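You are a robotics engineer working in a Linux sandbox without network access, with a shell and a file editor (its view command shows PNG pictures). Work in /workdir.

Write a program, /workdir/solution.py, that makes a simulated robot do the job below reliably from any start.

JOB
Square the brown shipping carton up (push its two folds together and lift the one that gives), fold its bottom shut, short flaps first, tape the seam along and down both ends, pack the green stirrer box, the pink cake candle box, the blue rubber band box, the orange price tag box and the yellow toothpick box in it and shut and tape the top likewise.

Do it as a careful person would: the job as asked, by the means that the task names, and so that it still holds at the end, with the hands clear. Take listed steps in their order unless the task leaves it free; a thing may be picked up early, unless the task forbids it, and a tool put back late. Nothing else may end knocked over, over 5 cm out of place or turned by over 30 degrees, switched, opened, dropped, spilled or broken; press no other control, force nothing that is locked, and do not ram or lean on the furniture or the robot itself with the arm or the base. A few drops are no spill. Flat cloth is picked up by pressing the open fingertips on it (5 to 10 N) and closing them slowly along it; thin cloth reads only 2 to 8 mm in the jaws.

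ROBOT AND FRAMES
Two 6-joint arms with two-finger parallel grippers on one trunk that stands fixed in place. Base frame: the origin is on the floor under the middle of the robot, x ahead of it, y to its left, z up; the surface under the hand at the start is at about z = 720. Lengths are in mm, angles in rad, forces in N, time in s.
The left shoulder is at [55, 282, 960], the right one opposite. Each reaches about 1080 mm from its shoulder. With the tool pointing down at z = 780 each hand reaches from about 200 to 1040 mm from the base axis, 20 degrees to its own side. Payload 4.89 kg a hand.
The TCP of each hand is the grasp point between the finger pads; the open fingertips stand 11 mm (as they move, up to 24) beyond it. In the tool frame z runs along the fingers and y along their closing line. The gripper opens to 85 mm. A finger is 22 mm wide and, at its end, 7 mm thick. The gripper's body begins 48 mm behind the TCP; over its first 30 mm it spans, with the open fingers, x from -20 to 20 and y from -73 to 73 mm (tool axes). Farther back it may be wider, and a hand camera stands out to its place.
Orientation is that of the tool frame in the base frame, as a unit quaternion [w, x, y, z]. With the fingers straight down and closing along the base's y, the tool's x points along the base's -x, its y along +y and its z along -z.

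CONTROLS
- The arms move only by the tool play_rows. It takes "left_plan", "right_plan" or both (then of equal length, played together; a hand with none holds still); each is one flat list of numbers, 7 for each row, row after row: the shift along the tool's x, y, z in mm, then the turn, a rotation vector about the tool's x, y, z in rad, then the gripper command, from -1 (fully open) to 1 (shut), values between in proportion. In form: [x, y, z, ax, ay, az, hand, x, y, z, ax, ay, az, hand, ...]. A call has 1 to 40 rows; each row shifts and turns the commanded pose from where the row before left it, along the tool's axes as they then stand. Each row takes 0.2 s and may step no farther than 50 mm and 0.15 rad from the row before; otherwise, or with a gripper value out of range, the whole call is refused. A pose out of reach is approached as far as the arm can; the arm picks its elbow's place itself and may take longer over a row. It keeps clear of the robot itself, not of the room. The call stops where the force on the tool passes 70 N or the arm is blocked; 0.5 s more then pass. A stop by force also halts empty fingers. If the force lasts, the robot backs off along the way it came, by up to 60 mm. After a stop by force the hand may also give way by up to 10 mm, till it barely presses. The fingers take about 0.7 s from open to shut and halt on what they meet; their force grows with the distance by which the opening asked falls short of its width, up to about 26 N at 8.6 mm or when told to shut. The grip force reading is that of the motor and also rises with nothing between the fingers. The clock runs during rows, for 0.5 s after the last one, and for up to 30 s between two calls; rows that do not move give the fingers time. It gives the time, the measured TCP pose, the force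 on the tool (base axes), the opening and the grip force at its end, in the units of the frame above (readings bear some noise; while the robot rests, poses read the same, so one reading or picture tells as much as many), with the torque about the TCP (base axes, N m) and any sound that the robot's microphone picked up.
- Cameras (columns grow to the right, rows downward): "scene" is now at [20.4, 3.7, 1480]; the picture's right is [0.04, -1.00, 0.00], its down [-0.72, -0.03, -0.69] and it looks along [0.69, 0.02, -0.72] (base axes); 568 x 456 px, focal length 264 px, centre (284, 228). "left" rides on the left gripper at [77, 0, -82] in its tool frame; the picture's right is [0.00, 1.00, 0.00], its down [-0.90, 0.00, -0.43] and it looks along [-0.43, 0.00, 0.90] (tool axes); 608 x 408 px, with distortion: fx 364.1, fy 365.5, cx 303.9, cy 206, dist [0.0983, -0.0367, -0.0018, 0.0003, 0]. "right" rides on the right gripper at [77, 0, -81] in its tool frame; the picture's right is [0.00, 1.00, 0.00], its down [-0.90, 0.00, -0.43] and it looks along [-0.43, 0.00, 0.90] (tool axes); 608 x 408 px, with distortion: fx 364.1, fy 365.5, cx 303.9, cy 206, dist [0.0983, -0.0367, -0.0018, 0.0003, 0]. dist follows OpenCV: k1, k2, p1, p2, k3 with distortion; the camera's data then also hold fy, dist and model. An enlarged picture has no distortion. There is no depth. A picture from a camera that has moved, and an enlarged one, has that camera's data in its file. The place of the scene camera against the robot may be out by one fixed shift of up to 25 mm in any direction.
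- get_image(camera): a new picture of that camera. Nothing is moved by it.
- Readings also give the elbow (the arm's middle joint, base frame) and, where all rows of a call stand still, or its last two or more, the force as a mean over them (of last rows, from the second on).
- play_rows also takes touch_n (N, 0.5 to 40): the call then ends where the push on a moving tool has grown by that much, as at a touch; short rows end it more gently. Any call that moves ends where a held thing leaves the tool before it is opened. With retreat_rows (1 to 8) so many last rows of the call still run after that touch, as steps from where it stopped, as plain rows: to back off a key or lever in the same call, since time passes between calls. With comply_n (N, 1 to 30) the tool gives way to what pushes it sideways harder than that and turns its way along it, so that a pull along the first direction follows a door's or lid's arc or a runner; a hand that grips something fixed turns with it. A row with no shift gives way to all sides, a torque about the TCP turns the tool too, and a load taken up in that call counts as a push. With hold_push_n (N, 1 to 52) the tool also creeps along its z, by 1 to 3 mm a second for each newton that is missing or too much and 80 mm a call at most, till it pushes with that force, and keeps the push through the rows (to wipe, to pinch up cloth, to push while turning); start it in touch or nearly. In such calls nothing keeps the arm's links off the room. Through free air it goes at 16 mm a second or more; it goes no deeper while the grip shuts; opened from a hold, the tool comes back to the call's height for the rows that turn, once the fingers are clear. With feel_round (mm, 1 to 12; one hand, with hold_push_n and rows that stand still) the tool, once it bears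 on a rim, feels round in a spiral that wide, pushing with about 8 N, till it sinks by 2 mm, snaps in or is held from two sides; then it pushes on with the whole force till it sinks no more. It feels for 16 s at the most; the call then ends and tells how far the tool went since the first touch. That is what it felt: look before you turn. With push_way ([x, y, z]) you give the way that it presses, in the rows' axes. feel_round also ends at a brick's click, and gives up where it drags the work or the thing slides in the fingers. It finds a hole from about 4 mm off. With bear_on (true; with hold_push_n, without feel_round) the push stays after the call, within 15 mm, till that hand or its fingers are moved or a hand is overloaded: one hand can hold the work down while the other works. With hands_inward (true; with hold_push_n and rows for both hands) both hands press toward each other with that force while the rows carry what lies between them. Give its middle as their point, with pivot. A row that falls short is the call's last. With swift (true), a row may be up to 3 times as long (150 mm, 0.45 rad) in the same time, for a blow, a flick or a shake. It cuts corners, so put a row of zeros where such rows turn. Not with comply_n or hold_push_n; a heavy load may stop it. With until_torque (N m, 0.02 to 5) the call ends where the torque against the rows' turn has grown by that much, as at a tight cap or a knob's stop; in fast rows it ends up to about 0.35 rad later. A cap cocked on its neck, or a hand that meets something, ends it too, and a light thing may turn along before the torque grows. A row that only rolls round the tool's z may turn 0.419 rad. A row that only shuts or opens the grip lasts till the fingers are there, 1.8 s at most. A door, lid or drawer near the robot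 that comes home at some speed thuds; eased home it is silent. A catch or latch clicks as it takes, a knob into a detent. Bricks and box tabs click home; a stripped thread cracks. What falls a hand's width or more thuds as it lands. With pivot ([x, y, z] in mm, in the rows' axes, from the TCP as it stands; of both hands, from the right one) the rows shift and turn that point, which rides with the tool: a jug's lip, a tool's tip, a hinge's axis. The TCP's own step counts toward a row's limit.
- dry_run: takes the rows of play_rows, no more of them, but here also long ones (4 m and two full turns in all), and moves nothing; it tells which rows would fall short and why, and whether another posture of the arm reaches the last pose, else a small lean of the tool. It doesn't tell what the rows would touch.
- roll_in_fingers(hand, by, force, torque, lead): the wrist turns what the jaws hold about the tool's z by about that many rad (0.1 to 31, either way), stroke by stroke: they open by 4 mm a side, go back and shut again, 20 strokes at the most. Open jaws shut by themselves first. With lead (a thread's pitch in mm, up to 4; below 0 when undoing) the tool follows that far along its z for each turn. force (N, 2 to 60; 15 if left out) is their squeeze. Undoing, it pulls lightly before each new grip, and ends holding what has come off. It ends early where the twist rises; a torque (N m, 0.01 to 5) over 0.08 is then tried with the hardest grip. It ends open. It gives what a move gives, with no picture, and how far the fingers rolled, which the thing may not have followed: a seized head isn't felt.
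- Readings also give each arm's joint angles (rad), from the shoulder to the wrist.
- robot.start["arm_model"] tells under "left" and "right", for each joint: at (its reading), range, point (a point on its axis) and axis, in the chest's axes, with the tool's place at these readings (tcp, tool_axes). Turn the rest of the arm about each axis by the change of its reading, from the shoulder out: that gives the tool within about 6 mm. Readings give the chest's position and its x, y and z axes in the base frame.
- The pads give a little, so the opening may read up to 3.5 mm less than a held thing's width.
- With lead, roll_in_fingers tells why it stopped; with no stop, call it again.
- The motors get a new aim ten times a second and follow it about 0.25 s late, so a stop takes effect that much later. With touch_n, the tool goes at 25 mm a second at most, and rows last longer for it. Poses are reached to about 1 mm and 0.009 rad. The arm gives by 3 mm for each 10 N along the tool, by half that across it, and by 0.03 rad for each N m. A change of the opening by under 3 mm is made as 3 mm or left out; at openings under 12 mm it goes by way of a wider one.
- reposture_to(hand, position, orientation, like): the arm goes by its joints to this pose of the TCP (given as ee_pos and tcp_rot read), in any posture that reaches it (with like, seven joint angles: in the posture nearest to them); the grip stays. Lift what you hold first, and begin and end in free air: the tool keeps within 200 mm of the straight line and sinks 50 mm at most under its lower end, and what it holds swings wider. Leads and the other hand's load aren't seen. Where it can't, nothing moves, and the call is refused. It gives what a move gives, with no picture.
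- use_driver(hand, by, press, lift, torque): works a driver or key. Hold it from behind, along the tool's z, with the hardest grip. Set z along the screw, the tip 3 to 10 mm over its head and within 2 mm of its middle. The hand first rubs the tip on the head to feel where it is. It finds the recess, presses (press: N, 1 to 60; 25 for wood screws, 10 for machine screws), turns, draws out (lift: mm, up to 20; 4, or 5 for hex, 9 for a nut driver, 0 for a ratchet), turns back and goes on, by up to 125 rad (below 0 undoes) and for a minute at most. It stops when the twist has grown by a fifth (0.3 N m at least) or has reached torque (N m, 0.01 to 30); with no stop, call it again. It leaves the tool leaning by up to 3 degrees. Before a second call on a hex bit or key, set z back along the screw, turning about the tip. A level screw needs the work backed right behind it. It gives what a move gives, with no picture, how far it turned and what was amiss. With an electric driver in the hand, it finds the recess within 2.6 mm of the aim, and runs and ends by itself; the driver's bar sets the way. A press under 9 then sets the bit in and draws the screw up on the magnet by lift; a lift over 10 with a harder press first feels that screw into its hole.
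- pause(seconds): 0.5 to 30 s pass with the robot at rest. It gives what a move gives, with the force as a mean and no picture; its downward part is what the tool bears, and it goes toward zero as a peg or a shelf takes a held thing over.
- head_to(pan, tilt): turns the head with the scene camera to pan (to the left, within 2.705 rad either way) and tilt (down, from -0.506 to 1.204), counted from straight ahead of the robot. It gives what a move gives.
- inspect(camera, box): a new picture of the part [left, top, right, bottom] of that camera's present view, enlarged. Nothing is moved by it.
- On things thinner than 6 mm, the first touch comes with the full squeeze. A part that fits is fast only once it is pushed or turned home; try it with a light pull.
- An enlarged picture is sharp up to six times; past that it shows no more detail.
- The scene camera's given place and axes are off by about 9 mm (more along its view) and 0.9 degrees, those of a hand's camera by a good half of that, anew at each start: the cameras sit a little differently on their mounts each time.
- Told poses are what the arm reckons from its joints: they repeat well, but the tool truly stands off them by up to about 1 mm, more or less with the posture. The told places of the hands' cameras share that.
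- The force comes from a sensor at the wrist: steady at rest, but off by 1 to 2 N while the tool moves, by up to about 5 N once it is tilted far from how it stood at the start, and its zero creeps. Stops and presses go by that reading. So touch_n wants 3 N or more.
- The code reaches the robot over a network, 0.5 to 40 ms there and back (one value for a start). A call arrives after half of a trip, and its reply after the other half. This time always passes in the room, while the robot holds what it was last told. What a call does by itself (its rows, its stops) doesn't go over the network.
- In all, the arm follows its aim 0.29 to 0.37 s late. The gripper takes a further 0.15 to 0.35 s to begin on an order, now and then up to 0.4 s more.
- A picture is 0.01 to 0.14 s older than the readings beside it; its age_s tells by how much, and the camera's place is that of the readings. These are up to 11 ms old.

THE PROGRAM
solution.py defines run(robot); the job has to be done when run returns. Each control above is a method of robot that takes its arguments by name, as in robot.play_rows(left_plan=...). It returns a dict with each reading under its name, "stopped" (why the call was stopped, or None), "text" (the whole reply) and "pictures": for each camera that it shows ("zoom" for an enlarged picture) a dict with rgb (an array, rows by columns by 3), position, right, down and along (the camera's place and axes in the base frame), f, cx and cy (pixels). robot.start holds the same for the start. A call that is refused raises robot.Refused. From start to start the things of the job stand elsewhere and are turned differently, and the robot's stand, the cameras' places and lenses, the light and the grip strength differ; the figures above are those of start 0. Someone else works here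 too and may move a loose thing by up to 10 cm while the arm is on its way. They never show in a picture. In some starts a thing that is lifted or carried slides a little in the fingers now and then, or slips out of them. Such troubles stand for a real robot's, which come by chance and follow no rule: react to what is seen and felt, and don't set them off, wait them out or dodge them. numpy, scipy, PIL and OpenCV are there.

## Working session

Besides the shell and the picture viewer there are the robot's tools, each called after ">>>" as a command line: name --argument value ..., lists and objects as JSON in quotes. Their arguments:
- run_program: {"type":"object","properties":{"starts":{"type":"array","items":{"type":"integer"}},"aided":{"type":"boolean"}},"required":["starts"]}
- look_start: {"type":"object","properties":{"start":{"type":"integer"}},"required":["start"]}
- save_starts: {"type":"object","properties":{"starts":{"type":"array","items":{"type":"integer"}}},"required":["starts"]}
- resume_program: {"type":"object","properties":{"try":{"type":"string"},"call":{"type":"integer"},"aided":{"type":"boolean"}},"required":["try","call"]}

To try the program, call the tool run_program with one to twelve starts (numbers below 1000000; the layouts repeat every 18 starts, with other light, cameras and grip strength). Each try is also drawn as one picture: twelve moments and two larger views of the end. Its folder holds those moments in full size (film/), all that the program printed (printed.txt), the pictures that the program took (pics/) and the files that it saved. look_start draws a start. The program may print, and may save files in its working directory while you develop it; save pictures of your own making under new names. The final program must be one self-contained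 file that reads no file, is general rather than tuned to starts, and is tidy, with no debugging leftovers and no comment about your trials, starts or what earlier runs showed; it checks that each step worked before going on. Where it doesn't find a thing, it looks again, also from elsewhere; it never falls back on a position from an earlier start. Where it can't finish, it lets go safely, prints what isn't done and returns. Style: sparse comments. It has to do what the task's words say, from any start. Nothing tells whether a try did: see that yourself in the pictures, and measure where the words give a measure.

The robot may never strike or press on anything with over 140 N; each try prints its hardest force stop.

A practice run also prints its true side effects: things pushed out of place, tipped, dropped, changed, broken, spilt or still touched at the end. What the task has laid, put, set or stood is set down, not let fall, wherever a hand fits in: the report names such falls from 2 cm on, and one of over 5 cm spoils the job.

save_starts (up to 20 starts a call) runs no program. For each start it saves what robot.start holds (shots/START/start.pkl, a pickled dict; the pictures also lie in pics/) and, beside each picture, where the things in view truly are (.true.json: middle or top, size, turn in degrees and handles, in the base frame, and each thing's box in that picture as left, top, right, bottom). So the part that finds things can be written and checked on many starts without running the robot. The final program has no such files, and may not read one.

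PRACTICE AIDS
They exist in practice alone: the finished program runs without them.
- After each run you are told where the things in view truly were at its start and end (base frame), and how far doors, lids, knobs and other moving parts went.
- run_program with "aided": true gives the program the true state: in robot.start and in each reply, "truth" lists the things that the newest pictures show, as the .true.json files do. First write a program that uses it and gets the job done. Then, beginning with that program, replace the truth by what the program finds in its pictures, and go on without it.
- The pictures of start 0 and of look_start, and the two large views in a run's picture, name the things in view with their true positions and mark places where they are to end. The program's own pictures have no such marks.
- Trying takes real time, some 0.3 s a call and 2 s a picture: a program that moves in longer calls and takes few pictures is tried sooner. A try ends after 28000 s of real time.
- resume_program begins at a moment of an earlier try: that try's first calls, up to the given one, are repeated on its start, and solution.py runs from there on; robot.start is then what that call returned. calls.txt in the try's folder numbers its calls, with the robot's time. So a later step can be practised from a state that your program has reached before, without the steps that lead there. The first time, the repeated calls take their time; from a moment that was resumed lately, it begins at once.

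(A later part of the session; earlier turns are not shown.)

```bash
cd /workdir; cp solution.py dev/old/final_c.py; sed -n 1,480p solution.py
```

```text
"""Squares up a shipping carton, tapes its bottom, packs five boxes in it, and shuts and tapes its top.

Lengths are in mm and angles in degrees. Things are found by fitting their known shapes to the edges in the pictures.
"""
import re
from itertools import product

import cv2
import numpy as np
from scipy.optimize import least_squares
from scipy.spatial import ConvexHull
from scipy.spatial.transform import Rotation

HANDS = ('left', 'right')
SIDE = {'left': 1, 'right': -1}
DOWN = np.diag([-1., 1., -1.])
OPEN, SHUT = 85., 0.


class Trouble(Exception):
    pass


def V(*a):
    return np.array(a, float)


def Rx(deg):
    return Rotation.from_euler('x', deg, degrees=True).as_matrix()


def Ry(deg):
    return Rotation.from_euler('y', deg, degrees=True).as_matrix()


def Rz(deg):
    return Rotation.from_euler('z', deg, degrees=True).as_matrix()


def sin(deg):
    return np.sin(np.radians(deg))


def cos(deg):
    return np.cos(np.radians(deg))


def wrap(deg, period=180):
    return (deg + period / 2) % period - period / 2


UP, CAMERA = V(0, 0, 1), V(77, 0, -82)


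def reach(gap):
    """How far the fingertips stand beyond the TCP at this opening."""
    return 23.7 - 57.15 * (0.9936 - np.sqrt(1 - (gap / 114.3 - 0.113) ** 2))


def tip_at(point, R, gap, x=0., y=0.):
    """The pose that puts the point (x, y) of the fingertips' plane on the given point."""
    return point - R @ V(x, y, reach(gap)), R, gap


def flat_side(hand, lean=0.):
    """Fingers down, closing along x, camera outward, leaning outward."""
    return Rx(-SIDE[hand] * lean) @ Rz(-90 * SIDE[hand]) @ DOWN


def looking_at(point, R, distance):
    """The pose with these axes whose camera looks at the point."""
    return point - R @ (CAMERA + distance * V(-0.43, 0, 0.9)), R


def shifted(pose, by):
    return (pose[0] + by,) + tuple(pose[1:])


class Arms:
    """Straight-line moves of both hands. A pose is (position, axes, opening)."""

    def __init__(self, robot):
        self.robot, self.now, self.row = robot, robot.start, 0
        self.aim = {h: self.pose(h) + (min(self.gap(h), OPEN),) for h in HANDS}

    def pose(self, hand):
        w, x, y, z = self.now[hand + '_tcp_rot']
        return V(*self.now[hand + '_ee_pos']), Rotation.from_quat([x, y, z, w]).as_matrix()

    def force(self, hand):
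        return V(*self.now[hand + '_contact_force'])

    def moment(self, hand):
        return V(*self.now[hand + '_moment'])

    def gap(self, hand):
        return self.now[hand + '_finger_gap']

    def holds(self, hand):
        return self.aim[hand][2] == SHUT and self.gap(hand) > 10

    def lag(self, hand):
        return self.pose(hand)[0] - self.aim[hand][0]

    def rest(self, seconds=0.5):
        self.now = self.robot.pause(seconds=seconds)

    def play(self, paths, **options):
        """Plays one pose a row; returns why it stopped, or None."""
        count, first = len(next(iter(paths.values()))), 0
        while first < count:
            plans, last = {}, min(count, first + 40)
            for hand, path in paths.items():
                (p, R, _), rows = self.aim[hand], []
                for p1, R1, gap in path[first:last]:
                    rows += [*R.T @ (p1 - p), *Rotation.from_matrix(R.T @ R1).as_rotvec(), 1 - 2 * gap / OPEN]
                    p, R = p1, R1
                plans[hand + '_plan'] = [round(float(v), 5) for v in rows]
                self.aim[hand] = path[last - 1]
            self.now = self.robot.play_rows(**plans, **options)
            why = self.now['stopped']
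            if why:
                row = re.search(r'row (\d+)', why)
                self.row = first + (int(row.group(1)) if row else 1) - 1
                for hand in HANDS:
                    gap = paths[hand][min(self.row, count - 1)][2] if hand in paths else self.aim[hand][2]
                    self.aim[hand] = self.pose(hand) + (gap,)
                return why
            first = last

    def rows(self, ways, step, turn):
        at = {h: self.aim[h] for h in ways}
        paths = {h: [] for h in ways}
        for i in range(max(map(len, ways.values()))):
            goal = {h: (tuple(w[min(i, len(w) - 1)]) + at[h][len(w[min(i, len(w) - 1)]):]) for h, w in ways.items()}
            spin = {h: Rotation.from_matrix(at[h][1].T @ goal[h][1]).as_rotvec() for h in ways}
            n = max(max(np.linalg.norm(goal[h][0] - at[h][0]) / step, np.linalg.norm(spin[h]) / turn) for h in ways)
            n = max(1, int(np.ceil(n)))
            for h in ways:
                paths[h] += [(at[h][0] + (goal[h][0] - at[h][0]) * k / n,
                              at[h][1] @ Rotation.from_rotvec(spin[h] * k / n).as_matrix(), goal[h][2])
                             for k in range(1, n + 1)]
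            at = goal
        return paths

    def move(self, left=None, right=None, step=45., turn=0.14, touch=None):
        """Goes through the poses (a short tuple keeps the rest). With touch, returns whether it touched."""
        ways = {h: w if isinstance(w, list) else [w] for h, w in zip(HANDS, (left, right)) if w is not None}
        paths = self.rows(ways, step, turn)
        for _ in range(6):
            why = self.play(paths, **({'touch_n': touch} if touch else {}))
            if not why:
                break
            if 'left the tool' in why:
                paths = self.rows({h: path[self.row:] or path[-1:] for h, path in paths.items()}, 48, 0.145)
            elif touch and 'as much as was asked' in why:
                return True
            else:
                raise Trouble(why)
        for hand in ways:
            if np.linalg.norm(self.lag(hand)) > 25:
                self.aim[hand] = self.pose(hand) + self.aim[hand][2:]
                raise Trouble('the %s hand fell short of its aim' % hand)
        return False

    def go(self, hand, way, **options):
        return self.move(**{hand: way}, **options)

    def by(self, hand, shift):
        return (self.aim[hand][0] + shift,)

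    def grip(self, hand, gap):
        self.play({hand: [self.aim[hand][:2] + (gap,)]})


# ---------------------------------------------------------------- pictures

class View:
    """A picture, its camera, the correction (mm, mrad) of that camera's mount, and its white balance."""

    def __init__(self, picture, fix, gain=1.):
        self.picture, self.fix = picture, fix
        self.rgb = rgb = np.float32(picture['rgb'] / 255 * gain)
        self.lab, self.hsv = cv2.cvtColor(rgb, cv2.COLOR_RGB2Lab), cv2.cvtColor(rgb, cv2.COLOR_RGB2HSV)
        self.warmth = np.log((rgb[..., 0] + 0.015) / (rgb[..., 2] + 0.015))
        self.size = V(*rgb.shape[1::-1])
        self.focal, self.centre = V(picture['f'], picture.get('fy', picture['f'])), V(picture['cx'], picture['cy']) - 0.5
        self.lens = V(*picture['dist']) if picture.get('dist') is not None else np.zeros(5)
        self.told = np.array([picture[k] for k in ('right', 'down', 'along')], float).T

    @property
    def eye(self):
        return self.picture['position'] + self.told @ self.fix[:3]

    @property
    def axes(self):
        return self.told @ Rotation.from_rotvec(self.fix[3:] / 1000).as_matrix()

    def project(self, points):
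        x, y, z = np.moveaxis((points - self.eye) @ self.axes, -1, 0)
        x, y = x / np.maximum(z, 1), y / np.maximum(z, 1)
        k1, k2, p1, p2, k3 = self.lens
        r2 = np.minimum(x * x + y * y, 1.5)
        k = 1 + r2 * (k1 + r2 * (k2 + r2 * k3))
        bent = x * k + 2 * p1 * x * y + p2 * (r2 + 2 * x * x), y * k + p1 * (r2 + 2 * y * y) + 2 * p2 * x * y
        return np.stack(bent, -1) * self.focal + self.centre

    def rays(self, pixels):
        flat = cv2.undistortPoints(((pixels - self.centre) / self.focal).reshape(-1, 1, 2), np.eye(3), self.lens)[:, 0]
        return np.c_[flat, np.ones(len(flat))] @ self.axes.T

    def back(self, pixels, level, axis=2):
        rays = self.rays(pixels)
        return self.eye + rays * ((level - self.eye[axis]) / rays[:, axis])[:, None]

    def inside(self, pixels, margin=2):
        return np.all((pixels > margin) & (pixels < self.size - 1 - margin), -1)

    def scale(self, point):
        """Pixels to the millimetre."""
        return self.focal[0] / ((point - self.eye) @ self.axes[:, 2])

    def mask(self, colour, glare=0.):
        hue, spread, saturation, value = COLOURS[colour]
        h, s, v = np.moveaxis(self.hsv, -1, 0)
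        return np.uint8((abs(wrap(h - hue, 360)) < spread) & (s > saturation * (1 - glare)) & (v > value))

    def sample(self, image, pixels):
        grid = np.float32(pixels).reshape(len(pixels), -1, 2)
        return cv2.remap(image, grid, None, cv2.INTER_LINEAR).reshape(pixels.shape[:-1] + image.shape[2:])

    def share(self, mask, points):
        return self.sample(np.float32(mask), self.project(points)[None]).mean()

    def blobs(self, colour, z, least):
        """Pixels of each patch of this colour that covers at least so many square millimetres at height z."""
        mask = cv2.morphologyEx(self.mask(colour), cv2.MORPH_OPEN, np.ones((2, 2), np.uint8))
        _, labels, stats, middles = cv2.connectedComponentsWithStats(cv2.dilate(mask, np.ones((5, 5), np.uint8)))
        found = []
        for i in np.argsort(-stats[:, 4]):
            if i and stats[i, 4] > 40 and self.rays(middles[i])[0, 2] < -0.1:
                pixels = np.argwhere((labels == i) & (mask > 0))[:, ::-1] - 0.5
                if len(pixels) > least * self.scale(self.back(middles[i], z)[0]) ** 2:
                    found.append(pixels)
        return found


# A shape is a list of blocks, each (middle, axes, half size).

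def block(middle, axes, size):
    return middle, axes, V(*size) / 2


def corners(shape):
    signs = np.array(np.meshgrid(*[(-1, 1)] * 3)).reshape(3, -1).T
    return np.vstack([middle + (signs * half) @ axes.T for middle, axes, half in shape])


def hidden(points, eye, shape):
    covered = np.zeros(len(points), bool)
    for middle, axes, half in shape:
        start, way = np.linalg.solve(axes, (points - middle).T).T, np.linalg.solve(axes, (eye - points).T).T
        ends = (V(-1, 1)[:, None, None] * np.maximum(half - 0.3, 0) - start) / (way + 1e-9)
        covered |= np.maximum(ends.min(0).max(1), 0) < ends.max(0).min(1)
    return covered


class Outline:
    """Points on the edges of a shape as one view shows them."""
    shows = any

    def __init__(self, view, shape, spacing=5.):
        self.view, rows = view, []
        for i, (middle, axes, half) in enumerate(shape):
            eye = np.linalg.solve(axes, view.eye - middle)
            for k in np.flatnonzero(half > 10):
                a, b = (k + 1) % 3, (k + 2) % 3
                for sa, sb in ((1, 1), (1, -1), (-1, 1), (-1, -1)):
                    facing = [s * eye[j] > half[j] for s, j in ((sa, a), (sb, b)) if half.all() or not half[j]]
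                    if self.shows(facing):
                        t = np.linspace(-1, 1, int(2 * half[k] / spacing) + 2)[1:-1]
                        row = np.zeros((len(t), 5))
                        row[:, k], row[:, a], row[:, b], row[:, 3], row[:, 4] = t, sa, sb, i, k
                        rows.append(row)
        rows = np.vstack(rows)
        self.local, self.block = rows[:, :3], rows[:, 3].astype(int)
        points = self.points(shape)
        self.pixels = view.project(points)
        along = view.project(points + np.array([s[1].T for s in shape])[self.block, rows[:, 4].astype(int)]) - self.pixels
        self.across = along[:, ::-1] * V(1, -1) / (np.linalg.norm(along, axis=1, keepdims=True) + 1e-9)
        self.across[np.sum((self.pixels - view.project(shape[0][0])) * self.across, 1) < 0] *= -1
        self.scale = view.scale(shape[0][0])
        self.keep(view.inside(self.pixels) & ~hidden(points, view.eye, shape))

    def keep(self, which):
        self.local, self.block = self.local[which], self.block[which]
        self.pixels, self.across = self.pixels[which], self.across[which]

    def points(self, shape):
        middles, axes, halves = (np.array(part)[self.block] for part in zip(*shape))
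        return middles + np.einsum('nij,nj->ni', axes, self.local * halves)

    def steps(self, pixels, reach):
        """How sharply the colour changes across the edges, at half pixels to either side of these places."""
        offsets = np.arange(-reach - 1, reach + 1.1, 0.5)
        grid = pixels[:, None, None] + offsets[:, None, None] * self.across[:, None, None]
        grid = grid + V(-2, -1, 0, 1, 2)[:, None] * (self.across[:, ::-1] * V(1, -1))[:, None, None]
        return offsets[2:-2], self.contrast(grid)

    def contrast(self, grid):
        colour = self.view.sample(self.view.lab, grid).mean(2)
        return np.linalg.norm(colour[:, 4:] - colour[:, :-4], axis=2)

    def snap(self, reach):
        """Moves the points onto the picture's edges within reach (mm) and drops those that find none."""
        self.asked = len(self.pixels)
        if not self.asked:
            return self
        reach = max(1.5, round(reach * self.scale))
        offsets, steps = self.steps(self.pixels, reach + 1)
        peaks = (steps[:, 1:-1] >= steps[:, :-2]) & (steps[:, 1:-1] > steps[:, 2:])
        worth = peaks * np.minimum(steps[:, 1:-1], 25) * np.exp(-0.5 * (offsets[1:-1] / reach) ** 2)
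        best, n = worth.argmax(1) + 1, np.arange(len(steps))
        before, at, after = steps[n, best - 1], steps[n, best], steps[n, best + 1]
        shift = offsets[best] + 0.25 * (after - before) / np.maximum(2 * at - before - after, 1e-3)
        self.pixels = self.pixels + shift[:, None] * self.across
        self.keep(worth.max(1) > 3)
        return self

    def misses(self, shape):
        return np.sum((self.view.project(self.points(shape)) - self.pixels) * self.across, 1)

    def found(self, shape, within=1.2):
        return np.sum(abs(self.misses(shape)) < max(1, within * self.scale))


class Silhouette(Outline):
    """The outer edges of a wooden block: lit or shaded, it is warmer in colour than the table."""

    def shows(self, facing):
        return sum(facing) == 1

    def contrast(self, grid):
        warmth = np.clip(self.view.sample(self.view.warmth, grid).mean(2), 0, 0.35)
        return 100 * np.maximum(warmth[:, :-4] - warmth[:, 4:] - 0.05, 0)


def search(model, x, views, span, turn, step=3.):
    """Tries the model (x, y, yaw, ...) on a grid of places and turns; returns where its edges show best."""
    x, best = V(*x), (-1, x)
    shifts = np.array(np.meshgrid(*[np.arange(-s, s + 0.1, step) for s in np.broadcast_to(span, 2)])).reshape(2, -1).T
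    maps = []
    for view in views:
        soft = cv2.GaussianBlur(view.lab, (0, 0), max(0.8, 0.4 * step * view.scale(model(x)[0][0])))
        du, dv = cv2.Sobel(soft, -1, 1, 0), cv2.Sobel(soft, -1, 0, 1)
        sharp = np.array([np.linalg.norm(du * cos(t) + dv * sin(t), axis=2) for t in range(0, 180, 15)])
        maps.append(np.tanh(sharp / 20) - np.tanh(np.roll(sharp, 6, 0) / 20) / 2)
    for yaw in np.linspace(-turn, turn, int(turn / 1.5) * 2 + 1):
        trial = x + np.r_[0, 0, yaw, np.zeros(len(x) - 3)]
        shape, score = model(trial), np.zeros(len(shifts))
        for view, sharp in zip(views, maps):
            line = Outline(view, shape, 10.)
            way = np.int32(np.round(np.degrees(np.arctan2(*line.across.T[::-1])) / 15)) % 12
            pixels = view.project(line.points(shape) + np.c_[shifts, np.zeros(len(shifts))][:, None])
            u, v = np.moveaxis(np.int32(np.clip(pixels + 0.5, 0, view.size - 1)), -1, 0)
            score += (sharp[way, v, u] * view.inside(pixels)).sum(1)
        trial[:2] += shifts[score.argmax()]
        best = max(best, (score.max(), trial), key=lambda b: b[0])
    return best[1]


def solve(misses, x, prior, spread):
    residual = lambda p: np.r_[misses(prior + p * spread), p]
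    return prior + spread * least_squares(residual, (x - prior) / spread, loss='soft_l1', f_scale=0.5, max_nfev=25).x


def fit(model, x, spread, views, reaches=(4, 3, 2, 1.5), within=2.):
    """Draws the model onto the pictures' edges; returns its figures and the share of its edges that were found."""
    prior = x = V(*x)
    for reach in reaches:
        lines = [Outline(view, model(x)).snap(reach) for view in views]
        misses = lambda p: np.concatenate([line.misses(shape) for shape in [model(p)] for line in lines])
        x = solve(misses, x, prior, V(*spread))
    return x, sum(line.found(model(x), within) for line in lines) / max(20, sum(line.asked for line in lines))


# ---------------------------------------------------------------- the things of the job

TABLE, TABLE_GREY = 720., V(0.27, 0.28, 0.29)

# The carton: half length and width to the middle of the card, which is 2 * SKIN thick.
HALF_X, HALF_Y, SKIN, FLAP = 106.75, 71.75, 1.75, 70.
SHORT_HINGE, LONG_HINGE = 47., 51.  # from the middle of the walls
OPEN_END, SHUT_END, END_WALL = LONG_HINGE + FLAP, LONG_HINGE + SKIN, HALF_X + SKIN
SHORT_FLAP, LONG_FLAP = 134., 204.

GOODS = {'green': (118, 45, 30), 'pink': (100, 50, 26), 'blue': (75, 52, 34),
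         'orange': (82, 40, 28), 'yellow': (75, 42, 30)}
BOARDS, BOARD_TOP = {'left': (330, 150), 'right': (180, 110)}, TABLE + 12

# The gun's frame: x along the handle toward the roller, z up as it lies.
HANDLE, HUB, ROLLER, ROLLER_R = V(-86, -18, 0), V(37.5, 11.5, 27), V(141.5, -49, 0), 12.
GUN_MIDDLE, HANDLE_GAP = TABLE + 29, 22.
GUN_GRIP, GUN_AXES = V(-50, -18, 2), Ry(-45) @ DOWN

# hue, its spread, least saturation, least value
COLOURS = {'wood': (35, 13, 0.2, 0.35), 'rim': (30, 16, 0.35, 0.12), 'tape': (32, 9, 0.6, 0.12), 'red': (2, 12, 0.55, 0.22),
           'green': (128, 38, 0.19, 0.12), 'pink': (338, 24, 0.17, 0.2), 'blue': (221, 12, 0.3, 0.14),
           'orange': (24, 7.5, 0.54, 0.25), 'yellow': (50, 11, 0.6, 0.18)}


class Frame:
    def __init__(self, origin, yaw, pitch=0., roll=0.):
        self.o, self.yaw, self.pitch, self.R = V(*origin), yaw, pitch, Rz(yaw) @ Ry(pitch) @ Rx(roll)

    def __call__(self, x, y, z=0.):
        return self.o + self.R @ V(x, y, z)

    def local(self, point):
        return (point - self.o) @ self.R

    def near(self, other, distance, turn):
        return np.linalg.norm((self.o - other.o)[:2]) < distance and abs(wrap(self.yaw - other.yaw)) < turn


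# A model makes a shape of its figures, which begin with x, y and yaw.

def board_model(hand):
    return lambda x: [block(V(x[0], x[1], (TABLE + BOARD_TOP) / 2), Rz(x[2]), (*BOARDS[hand], BOARD_TOP - TABLE))]


def flat_model(x):
    """The two upper panels of the folded carton, which gapes a little."""
    at = Frame((x[0], x[1], TABLE), x[2])
    return [block(at(0, -70, 12.5), at.R, (2 * OPEN_END, LONG_FLAP, 0)),
            block(at(0, 105, 9.7), at.R @ Rx(-2.3), (2 * (SHORT_HINGE + FLAP), SHORT_FLAP, 0))]


def lying_model(far_end):
    """The carton on an end wall, open toward the robot. Further figure: its skew."""
    def model(x):
        axes = Rz(x[2]) @ np.array([[1, 0, 0], [0, 1, sin(x[3])], [0, 0, cos(x[3])]])
        middle = V(x[0], x[1], TABLE + END_WALL) + axes @ V((far_end - OPEN_END + 2) / 2, 0, 0)
        return [block(middle, axes, (far_end + OPEN_END - 2, 2 * (HALF_Y + SKIN), 2 * END_WALL))]
    return model


def standing_model(lower_end):
    """Further figures: its skew and, unless it is shut, the inward angles of the left and the right flap."""
    def model(x):
        o, R = V(x[0], x[1], TABLE + lower_end), Rz(x[2]) @ np.array([[1, -sin(x[3]), 0], [0, cos(x[3]), 0], [0, 0, 1]])
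        low, high, width = 4 - lower_end, SHORT_HINGE + SKIN, 2 * (HALF_Y + SKIN)
        shape = [block(o + UP * (low + high) / 2, R, (2 * END_WALL, width, high - low))]
        for s, angle in zip((1, -1), x[4:]):
            flap = R @ Rx(s * angle)
            shape += [block(o + R @ V(0, s * HALF_Y, LONG_HINGE) + flap[:, 2] * FLAP / 2, flap, (LONG_FLAP, 2 * SKIN, FLAP)),
                      block(o + R @ V(s * HALF_X, 0, SHORT_HINGE + FLAP / 2), R, (2 * SKIN, SHORT_FLAP, FLAP))]
        return shape if len(x) > 4 else shape + [block(o + UP * LONG_HINGE, R, (LONG_FLAP, width, 2 * SKIN))]
    return model


def goods_model(size):
    """Further figures: z, pitch and roll."""
    return lambda x: [block(V(x[0], x[1], x[3]), Rz(x[2]) @ Ry(x[4]) @ Rx(x[5]), size)]


# ---------------------------------------------------------------- finding things

def grid(xs, ys, zs):
    return np.stack(np.meshgrid(xs, ys, zs, indexing='ij'), -1).reshape(-1, 3)


def extent(view, pixels, z):
    """Middle, yaw, length and width of a patch that lies at height z."""
    (x, y), (a, b), angle = cv2.minAreaRect(np.float32(view.back(pixels, z)[:, :2]))
    return V(x, y, z), wrap(angle + 90 * (b > a)), max(a, b), min(a, b)


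class Map:
    """The table from above, as one view shows it."""
```

```bash
cd /workdir; sed -n 480,960p solution.py
```

```text
    """The table from above, as one view shows it."""
    CELL = 4.

    def __init__(self, view, z):
        self.view = view
        xs, ys = np.arange(420, 1200, self.CELL), np.arange(-760, 560, self.CELL)
        self.places = np.dstack(np.meshgrid(xs, ys, [z], indexing='ij'))

    def cover(self, *colours):
        return self.view.sample(np.float32(np.max([self.view.mask(c) for c in colours], 0)), self.view.project(self.places))

    def beyond(self, x, size, places=None):
        offsets = (self.places[..., :2] if places is None else places) - x[:2]
        return np.max(abs(offsets @ Rz(x[2])[:2, :2]) - V(*size) / 2, -1)

    def rectangle(self, cover, size, turn):
        """The x, y and yaw of the rectangle that suits the cover best."""
        n = int(np.hypot(*size) / 2 / self.CELL) + 6
        offsets, best = np.moveaxis(np.mgrid[-n:n + 1, -n:n + 1], 0, -1) * self.CELL, (-1, None)
        for yaw in range(-turn, turn + 1, 3):
            out = self.beyond(V(0, 0, yaw), size, offsets)
            body, rim, ring = out < 0, (out < 0) & (out > -16), (out > 0) & (out < 12)
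            kernel = np.float32(body / body.sum() + rim / rim.sum() - ring / ring.sum())
            score = cv2.filter2D(cover, -1, kernel, borderType=cv2.BORDER_CONSTANT)
            if score.max() > best[0]:
                best = score.max(), V(*self.places.reshape(-1, 3)[score.argmax(), :2], yaw)
        return best[1]


class Eyes:
    """Each finder returns None where the pictures do not bear it out."""

    def __init__(self, robot, arms):
        self.robot, self.arms = robot, arms
        self.fix = {camera: np.zeros(6) for camera in ('scene',) + HANDS}
        self.gain, self.seen_boards = {}, None
        robot.head_to(pan=0., tilt=0.8)
        arms.rest()
        self.whole = self.view('scene', robot.get_image(camera='scene'))

    def view(self, camera, reply):
        """A camera's first picture sets its white balance, by the grey of the table."""
        picture, = reply['pictures'].values()
        if camera not in self.gain:
            raw = View(picture, self.fix[camera])
            pixels = raw.project(grid(range(660, 1000, 8), range(-560, 340, 8), [TABLE]))
            colours = raw.sample(raw.rgb, pixels[raw.inside(pixels)][None])[0]
            grey = (colours.min(1) > 0.7 * colours.max(1)) & (colours.max(1) < 0.55)
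            self.gain[camera] = TABLE_GREY / np.median(colours[grey], 0) if grey.sum() > 100 else 1.
        return View(picture, self.fix[camera], self.gain[camera])

    def forget(self):
        for fix in self.fix.values():
            fix[:] = 0

    def hands(self, *hands):
        self.arms.rest()
        return [self.view(h, self.robot.get_image(camera=h)) for h in hands]

    def scene(self, shape, margin):
        """An enlarged picture of the shape and its surroundings."""
        pixels = self.whole.project(corners([(middle, axes, half + margin) for middle, axes, half in shape]))
        box = np.clip([pixels.min(0), pixels.max(0)], 0, self.whole.size).ravel()
        return self.view('scene', self.robot.inspect(camera='scene', box=[int(v) for v in box]))

    def table(self):
        return self.scene([block(V(800, -130, TABLE), np.eye(3), (520, 1040, 0))], 10)

    def boards(self, view):
        """Rough places of the goods boards, one on either side of the flat carton."""
        above, size = Map(view, BOARD_TOP - 3), (2 * OPEN_END, 350)
        flat = above.rectangle(above.cover('wood'), size, 45)
        cover = above.cover('wood', *GOODS) * (above.beyond(flat, size) > 3)
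        beside = lambda hand: abs(above.places[..., 1] - flat[1] - SIDE[hand] * 280) < 120
        return {h: above.rectangle(np.float32(cover * beside(h)), BOARDS[h], 24) for h in HANDS}

    def calibrate(self, sightings, rough):
        """Corrects the three cameras so that all (hand, view) pairs agree on that hand's board; returns the boards."""
        def shapes(x):
            for i, fix in enumerate(self.fix.values()):
                fix[:] = x[6 + 6 * i:12 + 6 * i]
            return {h: board_model(h)(x[3 * i:3 * i + 3]) for i, h in enumerate(HANDS)}

        def misses(x):
            shape = shapes(x)
            return np.concatenate([line.misses(shape[h]) for h, line in lines])

        prior = x = np.r_[rough['left'], rough['right'], np.zeros(18)]
        spread = np.r_[[50, 50, 10] * 2, 15, 15, 20, [12] * 3, ([4, 4, 7] + [7] * 3) * 2]
        lines = [(h, Silhouette(view, board_model(h)(search(board_model(h), rough[h], [view], 60, 5))).snap(16))
                 for h, view in sightings]
        for kind, span in ((Silhouette, 10), (Silhouette, 4), (Outline, 1.5), (Outline, 1.5), (Outline, 1.5)):
            x = solve(misses, x, prior, spread)
            shape = shapes(x)
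            lines = [(h, kind(view, shape[h]).snap(span)) for h, view in sightings]
        shares = V(*[line.found(shape[h]) / max(20, line.asked) for h, line in lines])
        if shares.min() > 0.45 and shares.mean() > 0.68 and np.all(abs(x - prior) < 5 * spread):
            self.seen_boards = {h: Frame((*x[3 * i:3 * i + 2], BOARD_TOP), x[3 * i + 2]) for i, h in enumerate(HANDS)}
            return self.seen_boards

    def floor(self, point):
        on_board = any(np.all(2 * abs(board.local(point)[:2]) < BOARDS[h]) for h, board in self.seen_boards.items())
        return BOARD_TOP if on_board else TABLE

    def front_edge(self, view, behind):
        """Where the table's wooden rim lies, this side of the given x."""
        above = Map(view, TABLE)
        xs, ys = above.places[:, 0, 0], above.places[0, :, 1]
        rim = (above.cover('rim')[:, abs(ys + 130) < 400].mean(1) > 0.75) & (xs < behind)
        return xs[rim].max() + Map.CELL / 2 if rim.any() else None

    def flat(self, edge, *hands):
        """The folded carton. Colour tells nothing this side of the table's edge, where much else is brown."""
        near = hands and self.hands(*hands)
        above = Map(near[0] if near else self.table(), TABLE + 10)
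        x = above.rectangle((above.cover('wood') - 0.5) * (above.places[..., 0] > edge), (2 * OPEN_END, 350), 45)
        views = near or [self.scene(flat_model(x), 50)]
        x, share = fit(flat_model, search(flat_model, x, views, 18, 6), (5, 5, 3), views)
        if share > 0.52:
            return Frame((x[0], x[1], TABLE), x[2])

    def carton(self, model, guess, more, hands=()):
        """The carton's figures; more holds first guesses of those after the yaw."""
        start = V(*guess.o[:2], guess.yaw, *more)
        near = hands and self.hands(*hands)
        for span, turn, step in ((27, 9, 3.), (120, 30, 6.)):
            views = near or [self.scene(model(start), span)]
            x = search(model, start, views, span, turn, step)
            x, share = fit(model, x, (6, 6, 3, 5, 8, 8)[:len(x)], views, reaches=(6, 4, 3, 2, 1.5))
            if share > (0.4 if hands else 0.66):
                return x

    def goods_at(self, name, size, x, views, span, turn):
        """Fits a box near x; returns how well it shows, and its figures."""
        model = goods_model(size)
        x = search(model, x, views, span, turn, 2.)
        x, share = fit(model, x, (5, 5, 5, 0.3, 0.7, 0.1), views, reaches=(3, 3, 2, 1.5), within=1.2)
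        middle, axes, half = model(x)[0]
        top = middle + (grid(np.linspace(-0.9, 0.9, 15), np.linspace(-0.85, 0.85, 9), [1]) * half) @ axes.T
        coloured = max(view.share(view.mask(name, glare), top) * (1 - glare / 2) for view in views for glare in (0, 0.55))
        label = max(view.share(np.uint8((view.hsv[..., 1] < 0.25) & (view.hsv[..., 2] > 0.45)), top) for view in views)
        return share * min(1, coloured / 0.16) * min(1, coloured + label + 0.3) * (1 if label > 0.1 else 0.75), x

    def goods_near(self, name, thing, size, view):
        worth, x = self.goods_at(name, size, (*thing.o[:2], thing.yaw, thing.o[2], thing.pitch, 0), [view], 16, 12)
        if worth > 0.65:
            return Frame((x[0], x[1], x[3]), x[2], x[4]), size
        return self.goods(name, [view], [thing.o[2] - size[2] / 2], size != GOODS[name])

    def goods(self, name, views, levels=(BOARD_TOP, TABLE), fallen=False, enough=0.55):
        """Looks for a box that rests at one of these levels; returns its frame and its size in that frame."""
        a, b, c = GOODS[name]
        best = enough, None, None
        for size, level in product(((a, b, c), (a, c, b), (b, c, a))[:3 if fallen else 1], levels):
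            tried = []
            for middle, yaw, length, width in (extent(view, pixels, level + 0.75 * size[2])
                                               for view in views for pixels in view.blobs(name, level + size[2], 300)[:3]):
                if 0.5 * size[0] < length < a + 55 and all(np.linalg.norm(middle - t) > 20 for t in tried) and best[0] < 0.88:
                    tried.append(middle)
                    for turn in (0, 90)[:2 if width > 0.7 * length else 1]:
                        start = *middle[:2], yaw + turn, level + size[2] / 2, 0, 0
                        worth, x = self.goods_at(name, size, start, views, 18, 36)
                        worth -= 0.05 * (size[1] != b) + 0.13 * (level in (TABLE, BOARD_TOP) and level != self.floor(middle))
                        best = max(best, (worth, x, size), key=lambda found: found[0])
        _, x, size = best
        return size and (Frame((x[0], x[1], x[3]), x[2], x[4]), size)

    def room(self, thing, size, view):
        """Where along the box the fingers keep farthest off its neighbours."""
        taken = cv2.morphologyEx(np.max([view.mask(c) for c in (*GOODS, 'red')], 0), cv2.MORPH_CLOSE, np.ones((9, 9), np.uint8))
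        beside, most = size[1] / 2 + np.arange(8, 25, 4), min(size[0] / 2 - 16, 68 - size[0] / 2)
        fingers = lambda x: thing.o + grid(x + np.arange(-14, 15, 4), np.r_[beside, -beside], [size[2] / 2 - 6]) @ thing.R.T
        return min(np.linspace(-most, most, 7), key=lambda x: view.share(taken, fingers(x)) + 0.001 * abs(x))

    def held(self, name, size, hand, usual):
        """Where a held box sits: its middle in the tool's axes, and how far it is turned between the fingers."""
        view, = self.hands(hand)
        p, R = self.arms.pose(hand)
        mask = cv2.medianBlur(view.mask(name), 7)
        patches = [c for c in cv2.findContours(mask, cv2.RETR_EXTERNAL, cv2.CHAIN_APPROX_NONE)[0]
                   if cv2.contourArea(c) > 500 and abs(c[..., 0].mean() - view.centre[0]) < 90]
        hull = cv2.convexHull(np.vstack(patches))[:, 0] if patches else np.zeros((1, 2))
        sides = zip(hull, np.roll(hull, 1, 0))
        rim = np.vstack([np.linspace(a, b, int(np.linalg.norm(b - a) / 8) + 1, False) for a, b in sides])
        rim = rim[view.inside(rim, 4)]
        if len(rim) < 30:
            return usual
        rim = view.rays(rim) @ view.axes

        def misses(x):
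            points = (corners([block(p + R @ x[:3], R @ Ry(x[3]), size)]) - view.eye) @ view.axes
            return (rim @ ConvexHull(points[:, :2] / points[:, 2:]).equations.T).max(1) * view.focal[0] / 3

        x = solve(misses, usual, usual, V(4, 1, 3, 3))
        return x * V(1, 0, 1, 1) if np.mean(abs(misses(x)) < 1) > 0.7 else usual

    def gun(self, view):
        """By its red handle and the red hub of its roll."""
        patches = view.blobs('red', GUN_MIDDLE, 1200)
        handles = [e for e in (extent(view, p, GUN_MIDDLE) for p in patches) if 110 < e[2] < 185 and e[3] < 65]
        hubs = [e for e in (extent(view, p, GUN_MIDDLE + HUB[2]) for p in patches) if 55 < e[3] and e[2] < 85]
        for handle, along, _, _ in handles:
            for hub, _, _, _ in hubs:
                seen, known = (hub - handle)[:2], (HUB - HANDLE)[:2]
                yaw = wrap(np.degrees(np.arctan2(*seen[::-1]) - np.arctan2(*known[::-1])), 360)
                if abs(np.linalg.norm(seen) - np.linalg.norm(known)) < 14 and abs(wrap(yaw - along)) < 10:
                    return Frame((hub + handle - Rz(yaw) @ (HUB + HANDLE)) / 2, yaw)

    def roller(self, place, axes):
        """How far the held gun's roller is from this place, along the gun's x and z."""
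        view = self.scene([block(place, axes, (0, 0, 0))], 95)
        axis = axes[:, 2]
        toward = view.eye - place - axis * ((view.eye - place) @ axis)
        toward /= np.linalg.norm(toward)
        down = np.cross(axis, toward) * np.sign(np.cross(axis, toward) @ axes[:, 0])
        rows, columns = np.arange(-50, 50.1, 0.5), np.arange(-92, 92.1, 0.5)
        points = place + 0.8 * ROLLER_R * toward + rows[:, None, None] * down + columns[:, None] * axis
        cover = view.sample(np.float32(view.mask('tape')), view.project(points))
        t, s = np.mgrid[-20:20.1:0.5, -32:32.1:0.5]
        band = (t < ROLLER_R) & (abs(s) < 24)
        zones = (band & (t > -8), 1), ((t > ROLLER_R) & (abs(s) < 24), -0.5), ((abs(t - 2) < 10) & (abs(s) > 24), -0.5)
        score = cv2.filter2D(cover, -1, np.float32(sum(zone * weight / zone.sum() for zone, weight in zones)))[40:-40, 64:-64]
        row, column = np.unravel_index(score.argmax(), score.shape)
        if score.max() > 0.6:
            return V(rows[40 + row] / (down @ axes[:, 0]), columns[64 + column])

    def taped(self, view, box, xs, zs):
        """Whether the seam is warmer in colour than the card on both sides of it, at each of these places (z from the top)."""
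        ys = np.arange(-60, 61, 2)
        places = np.array([box.o + grid([x], ys, [SHUT_END + z]) @ box.R.T for x, z in product(xs, zs)])
        warmth = view.sample(view.warmth, view.project(places))
        zone = lambda middle, half: np.median(warmth[:, abs(ys - middle) < half], 1)
        lead = max((zone(y, 16) - np.maximum(zone(y - 38, 9), zone(y + 38, 9)) for y in range(-12, 13, 4)), key=np.mean)
        return lead > 0.12


# ---------------------------------------------------------------- the job

FOOT = 90.  # where the lower middle crease of the flat carton ends, from its middle
BITE = 17.  # how far the fingertips reach down the goods
HAND_OUTLINE = np.array([(x, s * y, z) for s in (1, -1) for x, y, z in (
    (11, 38, 21), (-11, 38, 21), (14, 60, -27), (-14, 60, -27), (20, 68, -80), (-20, 68, -80),
    (-53, 25, -83), (-53, 25, -120), (100, 20, -85), (100, 20, -116))], float)
CARRY = TABLE + SHUT_END + OPEN_END + 45


def on_flap(angle, radius, lean=0.):
    """(inward, up) from the hinge of a fingertip that pushes a flap's outer face; 0 degrees is upright."""
    if angle >= -lean:
        return V(radius * sin(angle) - SKIN * cos(angle), radius * cos(angle) + SKIN * sin(angle))
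    return on_flap(angle, FLAP, -angle) + (FLAP - radius) * V(sin(lean), -cos(lean))


def arc(start, end, step=8.):
    return np.linspace(start, end, int(np.ceil(abs(end - start) / step)) + 1)[1:]


def in_reach(hand, pose):
    wrist = pose[0] - 242 * pose[1][:, 2]
    return np.linalg.norm(wrist - V(60, 420 * SIDE[hand], 960)) < 897


class Job:
    def __init__(self, robot):
        self.arms = Arms(robot)
        self.eyes = Eyes(robot, self.arms)
        self.boards = self.edge = self.lane = self.spot = self.box = self.gun = None
        self.put_back = self.gun_place = self.gun_way = self.holding = None

    def both(self, *pairs, **options):
        return self.arms.move(*map(list, zip(*pairs)), **options)

    def clear(self):
        """Hands high, out of the scene camera's way."""
        self.arms.move(left=(V(660, 300, TABLE + 450), DOWN, OPEN), right=(V(660, -260, TABLE + 450), DOWN, OPEN))

    def park(self, *hands):
        """Fingers down beside the carton: the way between postures that lie half a turn apart."""
        self.arms.move(**{h: (V(self.edge + 90, self.lane + SIDE[h] * 240, TABLE + 260), DOWN) for h in hands or HANDS})

    def survey(self):
        a, e = self.arms, self.eyes
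        for distance, by_hand in ((380, False), (340, True), (420, False)):
            if by_hand:
                self.clear()
                a.move(right=looking_at(V(800, -60, TABLE), DOWN, 600))
                rough = e.boards(*e.hands('right'))
            self.clear()
            whole = e.table()
            if not by_hand:
                rough = e.boards(whole)
            sightings = [(h, e.scene(board_model(h)(rough[h]), 50)) for h in HANDS]
            for turn, back, inward in ((50, 20, -10), (0, 0, 60), (-90, 20, 40)):
                a.move(**{h: looking_at(V(rough[h][0] - back, rough[h][1] - SIDE[h] * inward, BOARD_TOP),
                                        Rz(SIDE[h] * turn) @ DOWN, distance) for h in HANDS})
                sightings += zip(HANDS, e.hands(*HANDS))
            self.boards = e.calibrate(sightings, rough)
            self.edge = self.boards and e.front_edge(whole, self.boards['left'](-160, 0)[0])
            if self.edge:
                break
            e.forget()
        else:
            raise Trouble('the goods boards and the table edge were not found')
        self.gun = e.gun(whole)
        self.lane = max(-118., (self.boards['left'](0, -75)[1] + self.boards['right'](0, 55)[1]) / 2)
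        self.spot = np.clip(700., self.edge + 100, self.edge + 140), self.lane

    def at_spot(self, height):
        return Frame((*self.spot, TABLE + height), 0)

    def see_carton(self, model, guess, more, hands=()):
        """Finds the carton again; returns its frame and its further figures."""
        a, e = self.arms, self.eyes
        x = e.carton(model, guess, more, hands)
        if x is None and hands:
            a.move(right=looking_at(guess(-30, 0, SHUT_END), flat_side('right', 30), 380))
            x = e.carton(model, guess, more, hands)
        elif x is None:
            free = {h: a.aim[h] for h in HANDS if not a.holds(h)}
            self.park(*free)
            a.move(**{h: looking_at(guess.o, flat_side(h, 15), 440) + (OPEN,) for h in free})
            x = e.carton(model, guess, more, tuple(free))
            self.park(*free)
            a.move(**free)
        if x is None:
            raise Trouble('the carton is not to be seen as it should be')
        return Frame((x[0], x[1], guess.o[2]), x[2]), x[3:]

    def see_standing(self, guess, *flaps, hands=()):
        box, more = self.see_carton(standing_model(guess.o[2] - TABLE), guess, (0, *flaps), hands)
        if abs(more[0]) > 12:
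            raise Trouble('the carton is out of square')
        box.flaps = more[1:]
        return box

    # ---- squaring up

    def see_flat(self):
        a, e = self.arms, self.eyes
        flat = e.flat(self.edge)
        if not flat:
            self.clear()
            flat = e.flat(self.edge)
        if not flat:
            a.move(right=looking_at(V(self.edge + 160, self.lane, TABLE), DOWN, 460))
            flat = e.flat(self.edge, 'right')
        if not flat:
            raise Trouble('the flat carton was not found')
        return flat

    def finger_play(self, flat):
        """The room left over when a finger stands between the left fold and the long board."""
        return min(-self.boards['left'].local(flat(x, 175))[1] for x in (-33, 25)) - BOARDS['left'][1] / 2 - 22

    def lay_out(self):
        """Slides the flat carton to where there is room for a hand at each fold."""
        a, board = self.arms, self.boards['right']
        goal = Frame((board(-90, 55)[0] + 12, max(board(-90, 55)[1], board(50, 55)[1]) + 179, TABLE), 0)
        grip = lambda f, z: tip_at(f(0, 0, z), f.R @ DOWN, OPEN)
        flat = self.see_flat()
        for tries in range(7):
            miss = goal.o - flat.o
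            close = np.all(abs(V(*miss[:2], flat.yaw)) < V(5, 3, 1.5) * (1 + 0.25 * max(0, tries - 2)))
            if close and self.finger_play(flat) > min(4, self.finger_play(goal) - 1.5):
                return flat
            a.move(right=[grip(flat, 120), grip(flat, 26)] if a.aim['right'][0][2] > TABLE + 150 else grip(flat, 26))
            before, flat = flat, self.see_flat()
            if not flat.near(before, 10, 4) or not a.move(right=grip(flat, 2), step=5, touch=4):
                a.move(right=grip(before, 160))
                continue
            z = a.aim['right'][0][2] - reach(OPEN) - TABLE - 5
            way, yaw = [flat], np.clip(-0.2 * flat.yaw, -2, 2)
            if np.linalg.norm(miss) < 20:  # it turns only while it slides, hence a detour
                way.append(Frame(goal.o + V(18, 10, 0), yaw))
            way.append(Frame(goal.o + np.clip(0.08 * (goal.o - way[-1].o), -8, 8), yaw))
            a.move(right=[grip(f, z) for f in way], step=14, turn=0.04)
            a.move(right=grip(way[-1], 70))
            flat = self.see_flat()
        raise Trouble('the flat carton could not be slid into place')

    def square_up(self):
        for _ in range(3):
            flat = self.lay_out()
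            opened = self.push_open(flat)
            if not opened:
                self.arms.move(**{h: self.arms.by(h, 120 * UP) for h in HANDS})
            self.park()
            if opened:
                guess = Frame(flat(0, FOOT - 55, END_WALL), flat.yaw)
                self.box, (skew,) = self.see_carton(lying_model(OPEN_END), guess, (0,))
                if abs(skew) > 20:
                    raise Trouble('the carton sprang back')
                return
        raise Trouble('the folds of the carton could not be caught')

    def push_open(self, flat):
        """Pushes the folds together, lifts the left one, and bends the creases past square so that they stay."""
        a = self.arms

        def fold(hand, y, z, lean):
            x, gap = (-4, 44.) if hand == 'left' else (-32, SHUT)
            return tip_at(flat(x, y, z), flat.R @ flat_side(hand, lean), gap, -11)

        beside = 175 + min(4, self.finger_play(flat) / 2 - 1)
        a.move(left=[fold('left', beside, 90, 2), fold('left', beside, 18, 2)],
               right=[fold('right', -183, 90, -1), fold('right', -183, 18, -1)])
        again = self.eyes.flat(self.edge)
        if again and not again.near(flat, 7, 3):
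            return False
        for _ in range(5):
            a.move(left=fold('left', beside, -4, 2), step=4, touch=3)
            floor = a.pose('left')[0][2] - fold('left', beside, 0.5, 2)[0][2]
            if floor < 4:
                break
            beside += 1.5 if floor < 9.5 else -1.5  # it stands on the carton, or higher on the board
            a.move(left=fold('left', beside, 18, 2))
        else:
            return False
        a.move(left=fold('left', beside, floor + 3.5, 2), right=fold('right', -183, floor + 1.2, -1), step=8)

        def opened(angle):
            """The hands at the two folds, with the left wall pair standing at this angle."""
            foot = V(np.interp(angle, [0, 20, 80], [-35, -35, FOOT]), 3.5)
            high, low = foot + 210 * V(cos(angle), sin(angle)), foot - V(140, 0)
            span = np.linalg.norm(high - low)
            press = max(5., span - 328) / 2
            high = high + (low - high) / span * press
            lean = np.interp(angle, [0, 30, 100], [-1, -1, 42])
            lift = 1.2 + 22 * max(0., sin(lean))
            slack = 3.5 * sin(angle) - min(press, np.interp(angle, [40, 90], [12, 1])) + lift * max(0., -cos(angle))
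            return fold('left', high[0], floor + high[1], 2), fold('right', low[0] - slack, floor + lift, lean)

        a.move(*opened(0), step=3)
        if (a.force('left') - a.force('right')) @ flat.R[:, 1] < 20:
            return False
        for angles in (arc(0, 12, 2), arc(12, 40, 4), arc(40, 100, 5)):
            self.both(*map(opened, angles), step=20)

        def on_top(angle, above):
            point = flat(-4, FOOT + 210 * cos(angle) - 45, floor + 3.5 + 210 * sin(angle) + above)
            return tip_at(point, flat.R @ flat_side('right', 32), 44., 11)

        a.move(right=[fold('right', -112, 60, 30), fold('right', -120, 240, 22), on_top(100, 40), on_top(100, 14)])
        free = a.force('right')
        if not a.move(right=on_top(100, -8), step=3, touch=3):
            return False
        top = (a.aim['right'][0] - on_top(100, 0)[0])[2] - 3
        a.move(right=on_top(100, top), step=3)
        a.move(left=[a.by('left', V(0, 15, 5)), a.by('left', V(0, 70, 40))], step=20)
        for angle in arc(100, 134, 4):
            # With less weight on it, the carton would roll over instead of bending.
            top -= np.clip(0.3 * (5 - (a.force('right') - free)[2]), -0.3, 0.7)
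            a.move(right=on_top(angle, top))
        a.rest(8)
        a.move(right=[on_top(t, top) for t in arc(134, 86, 4)])
        a.move(right=[on_top(84, 10), on_top(84, 50)], step=10)
        return True

    # ---- turning over

    def tumble(self, start, goal, below, ahead, roll=-45, nearer=0.):
        """Takes the carton between both hands and turns it by a quarter, its near end going up."""
        def palms(frame, roll, half, turned=0.):
            poses, (along, _, high) = [], Ry(turned) @ V(-nearer, 0, 0)
            for s in (1, -1):
                out, up = V(0, s, 0), Ry(roll) @ UP
                z, x = -cos(30) * out - sin(30) * up, -sin(30) * out + cos(30) * up
                poses.append(tip_at(frame(along, s * half, high), frame.R @ np.array([x, np.cross(z, x), z]).T, 50., 11))
            return poses

        raised = lambda f, z: Frame(f.o + z * UP, f.yaw)
        hold = HALF_Y + SKIN - 4
        self.both(palms(raised(start, 110), roll / 2, 120), palms(start, roll, 100))
        self.both(palms(start, roll, hold), step=6)
        way = []
        for t in np.r_[0, arc(0, 90, 7.5)]:
            o = start.o + (goal.o - start.o) * t / 90
            o[2] = TABLE + below * cos(t) + ahead * sin(t) + 8
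            way.append(palms(Frame(o, start.yaw + (goal.yaw - start.yaw) * t / 90), t + roll, hold, t))
        self.both(*way, step=30)
        self.both(palms(raised(goal, -0.5), 90 + roll, hold, 90), step=3)
```

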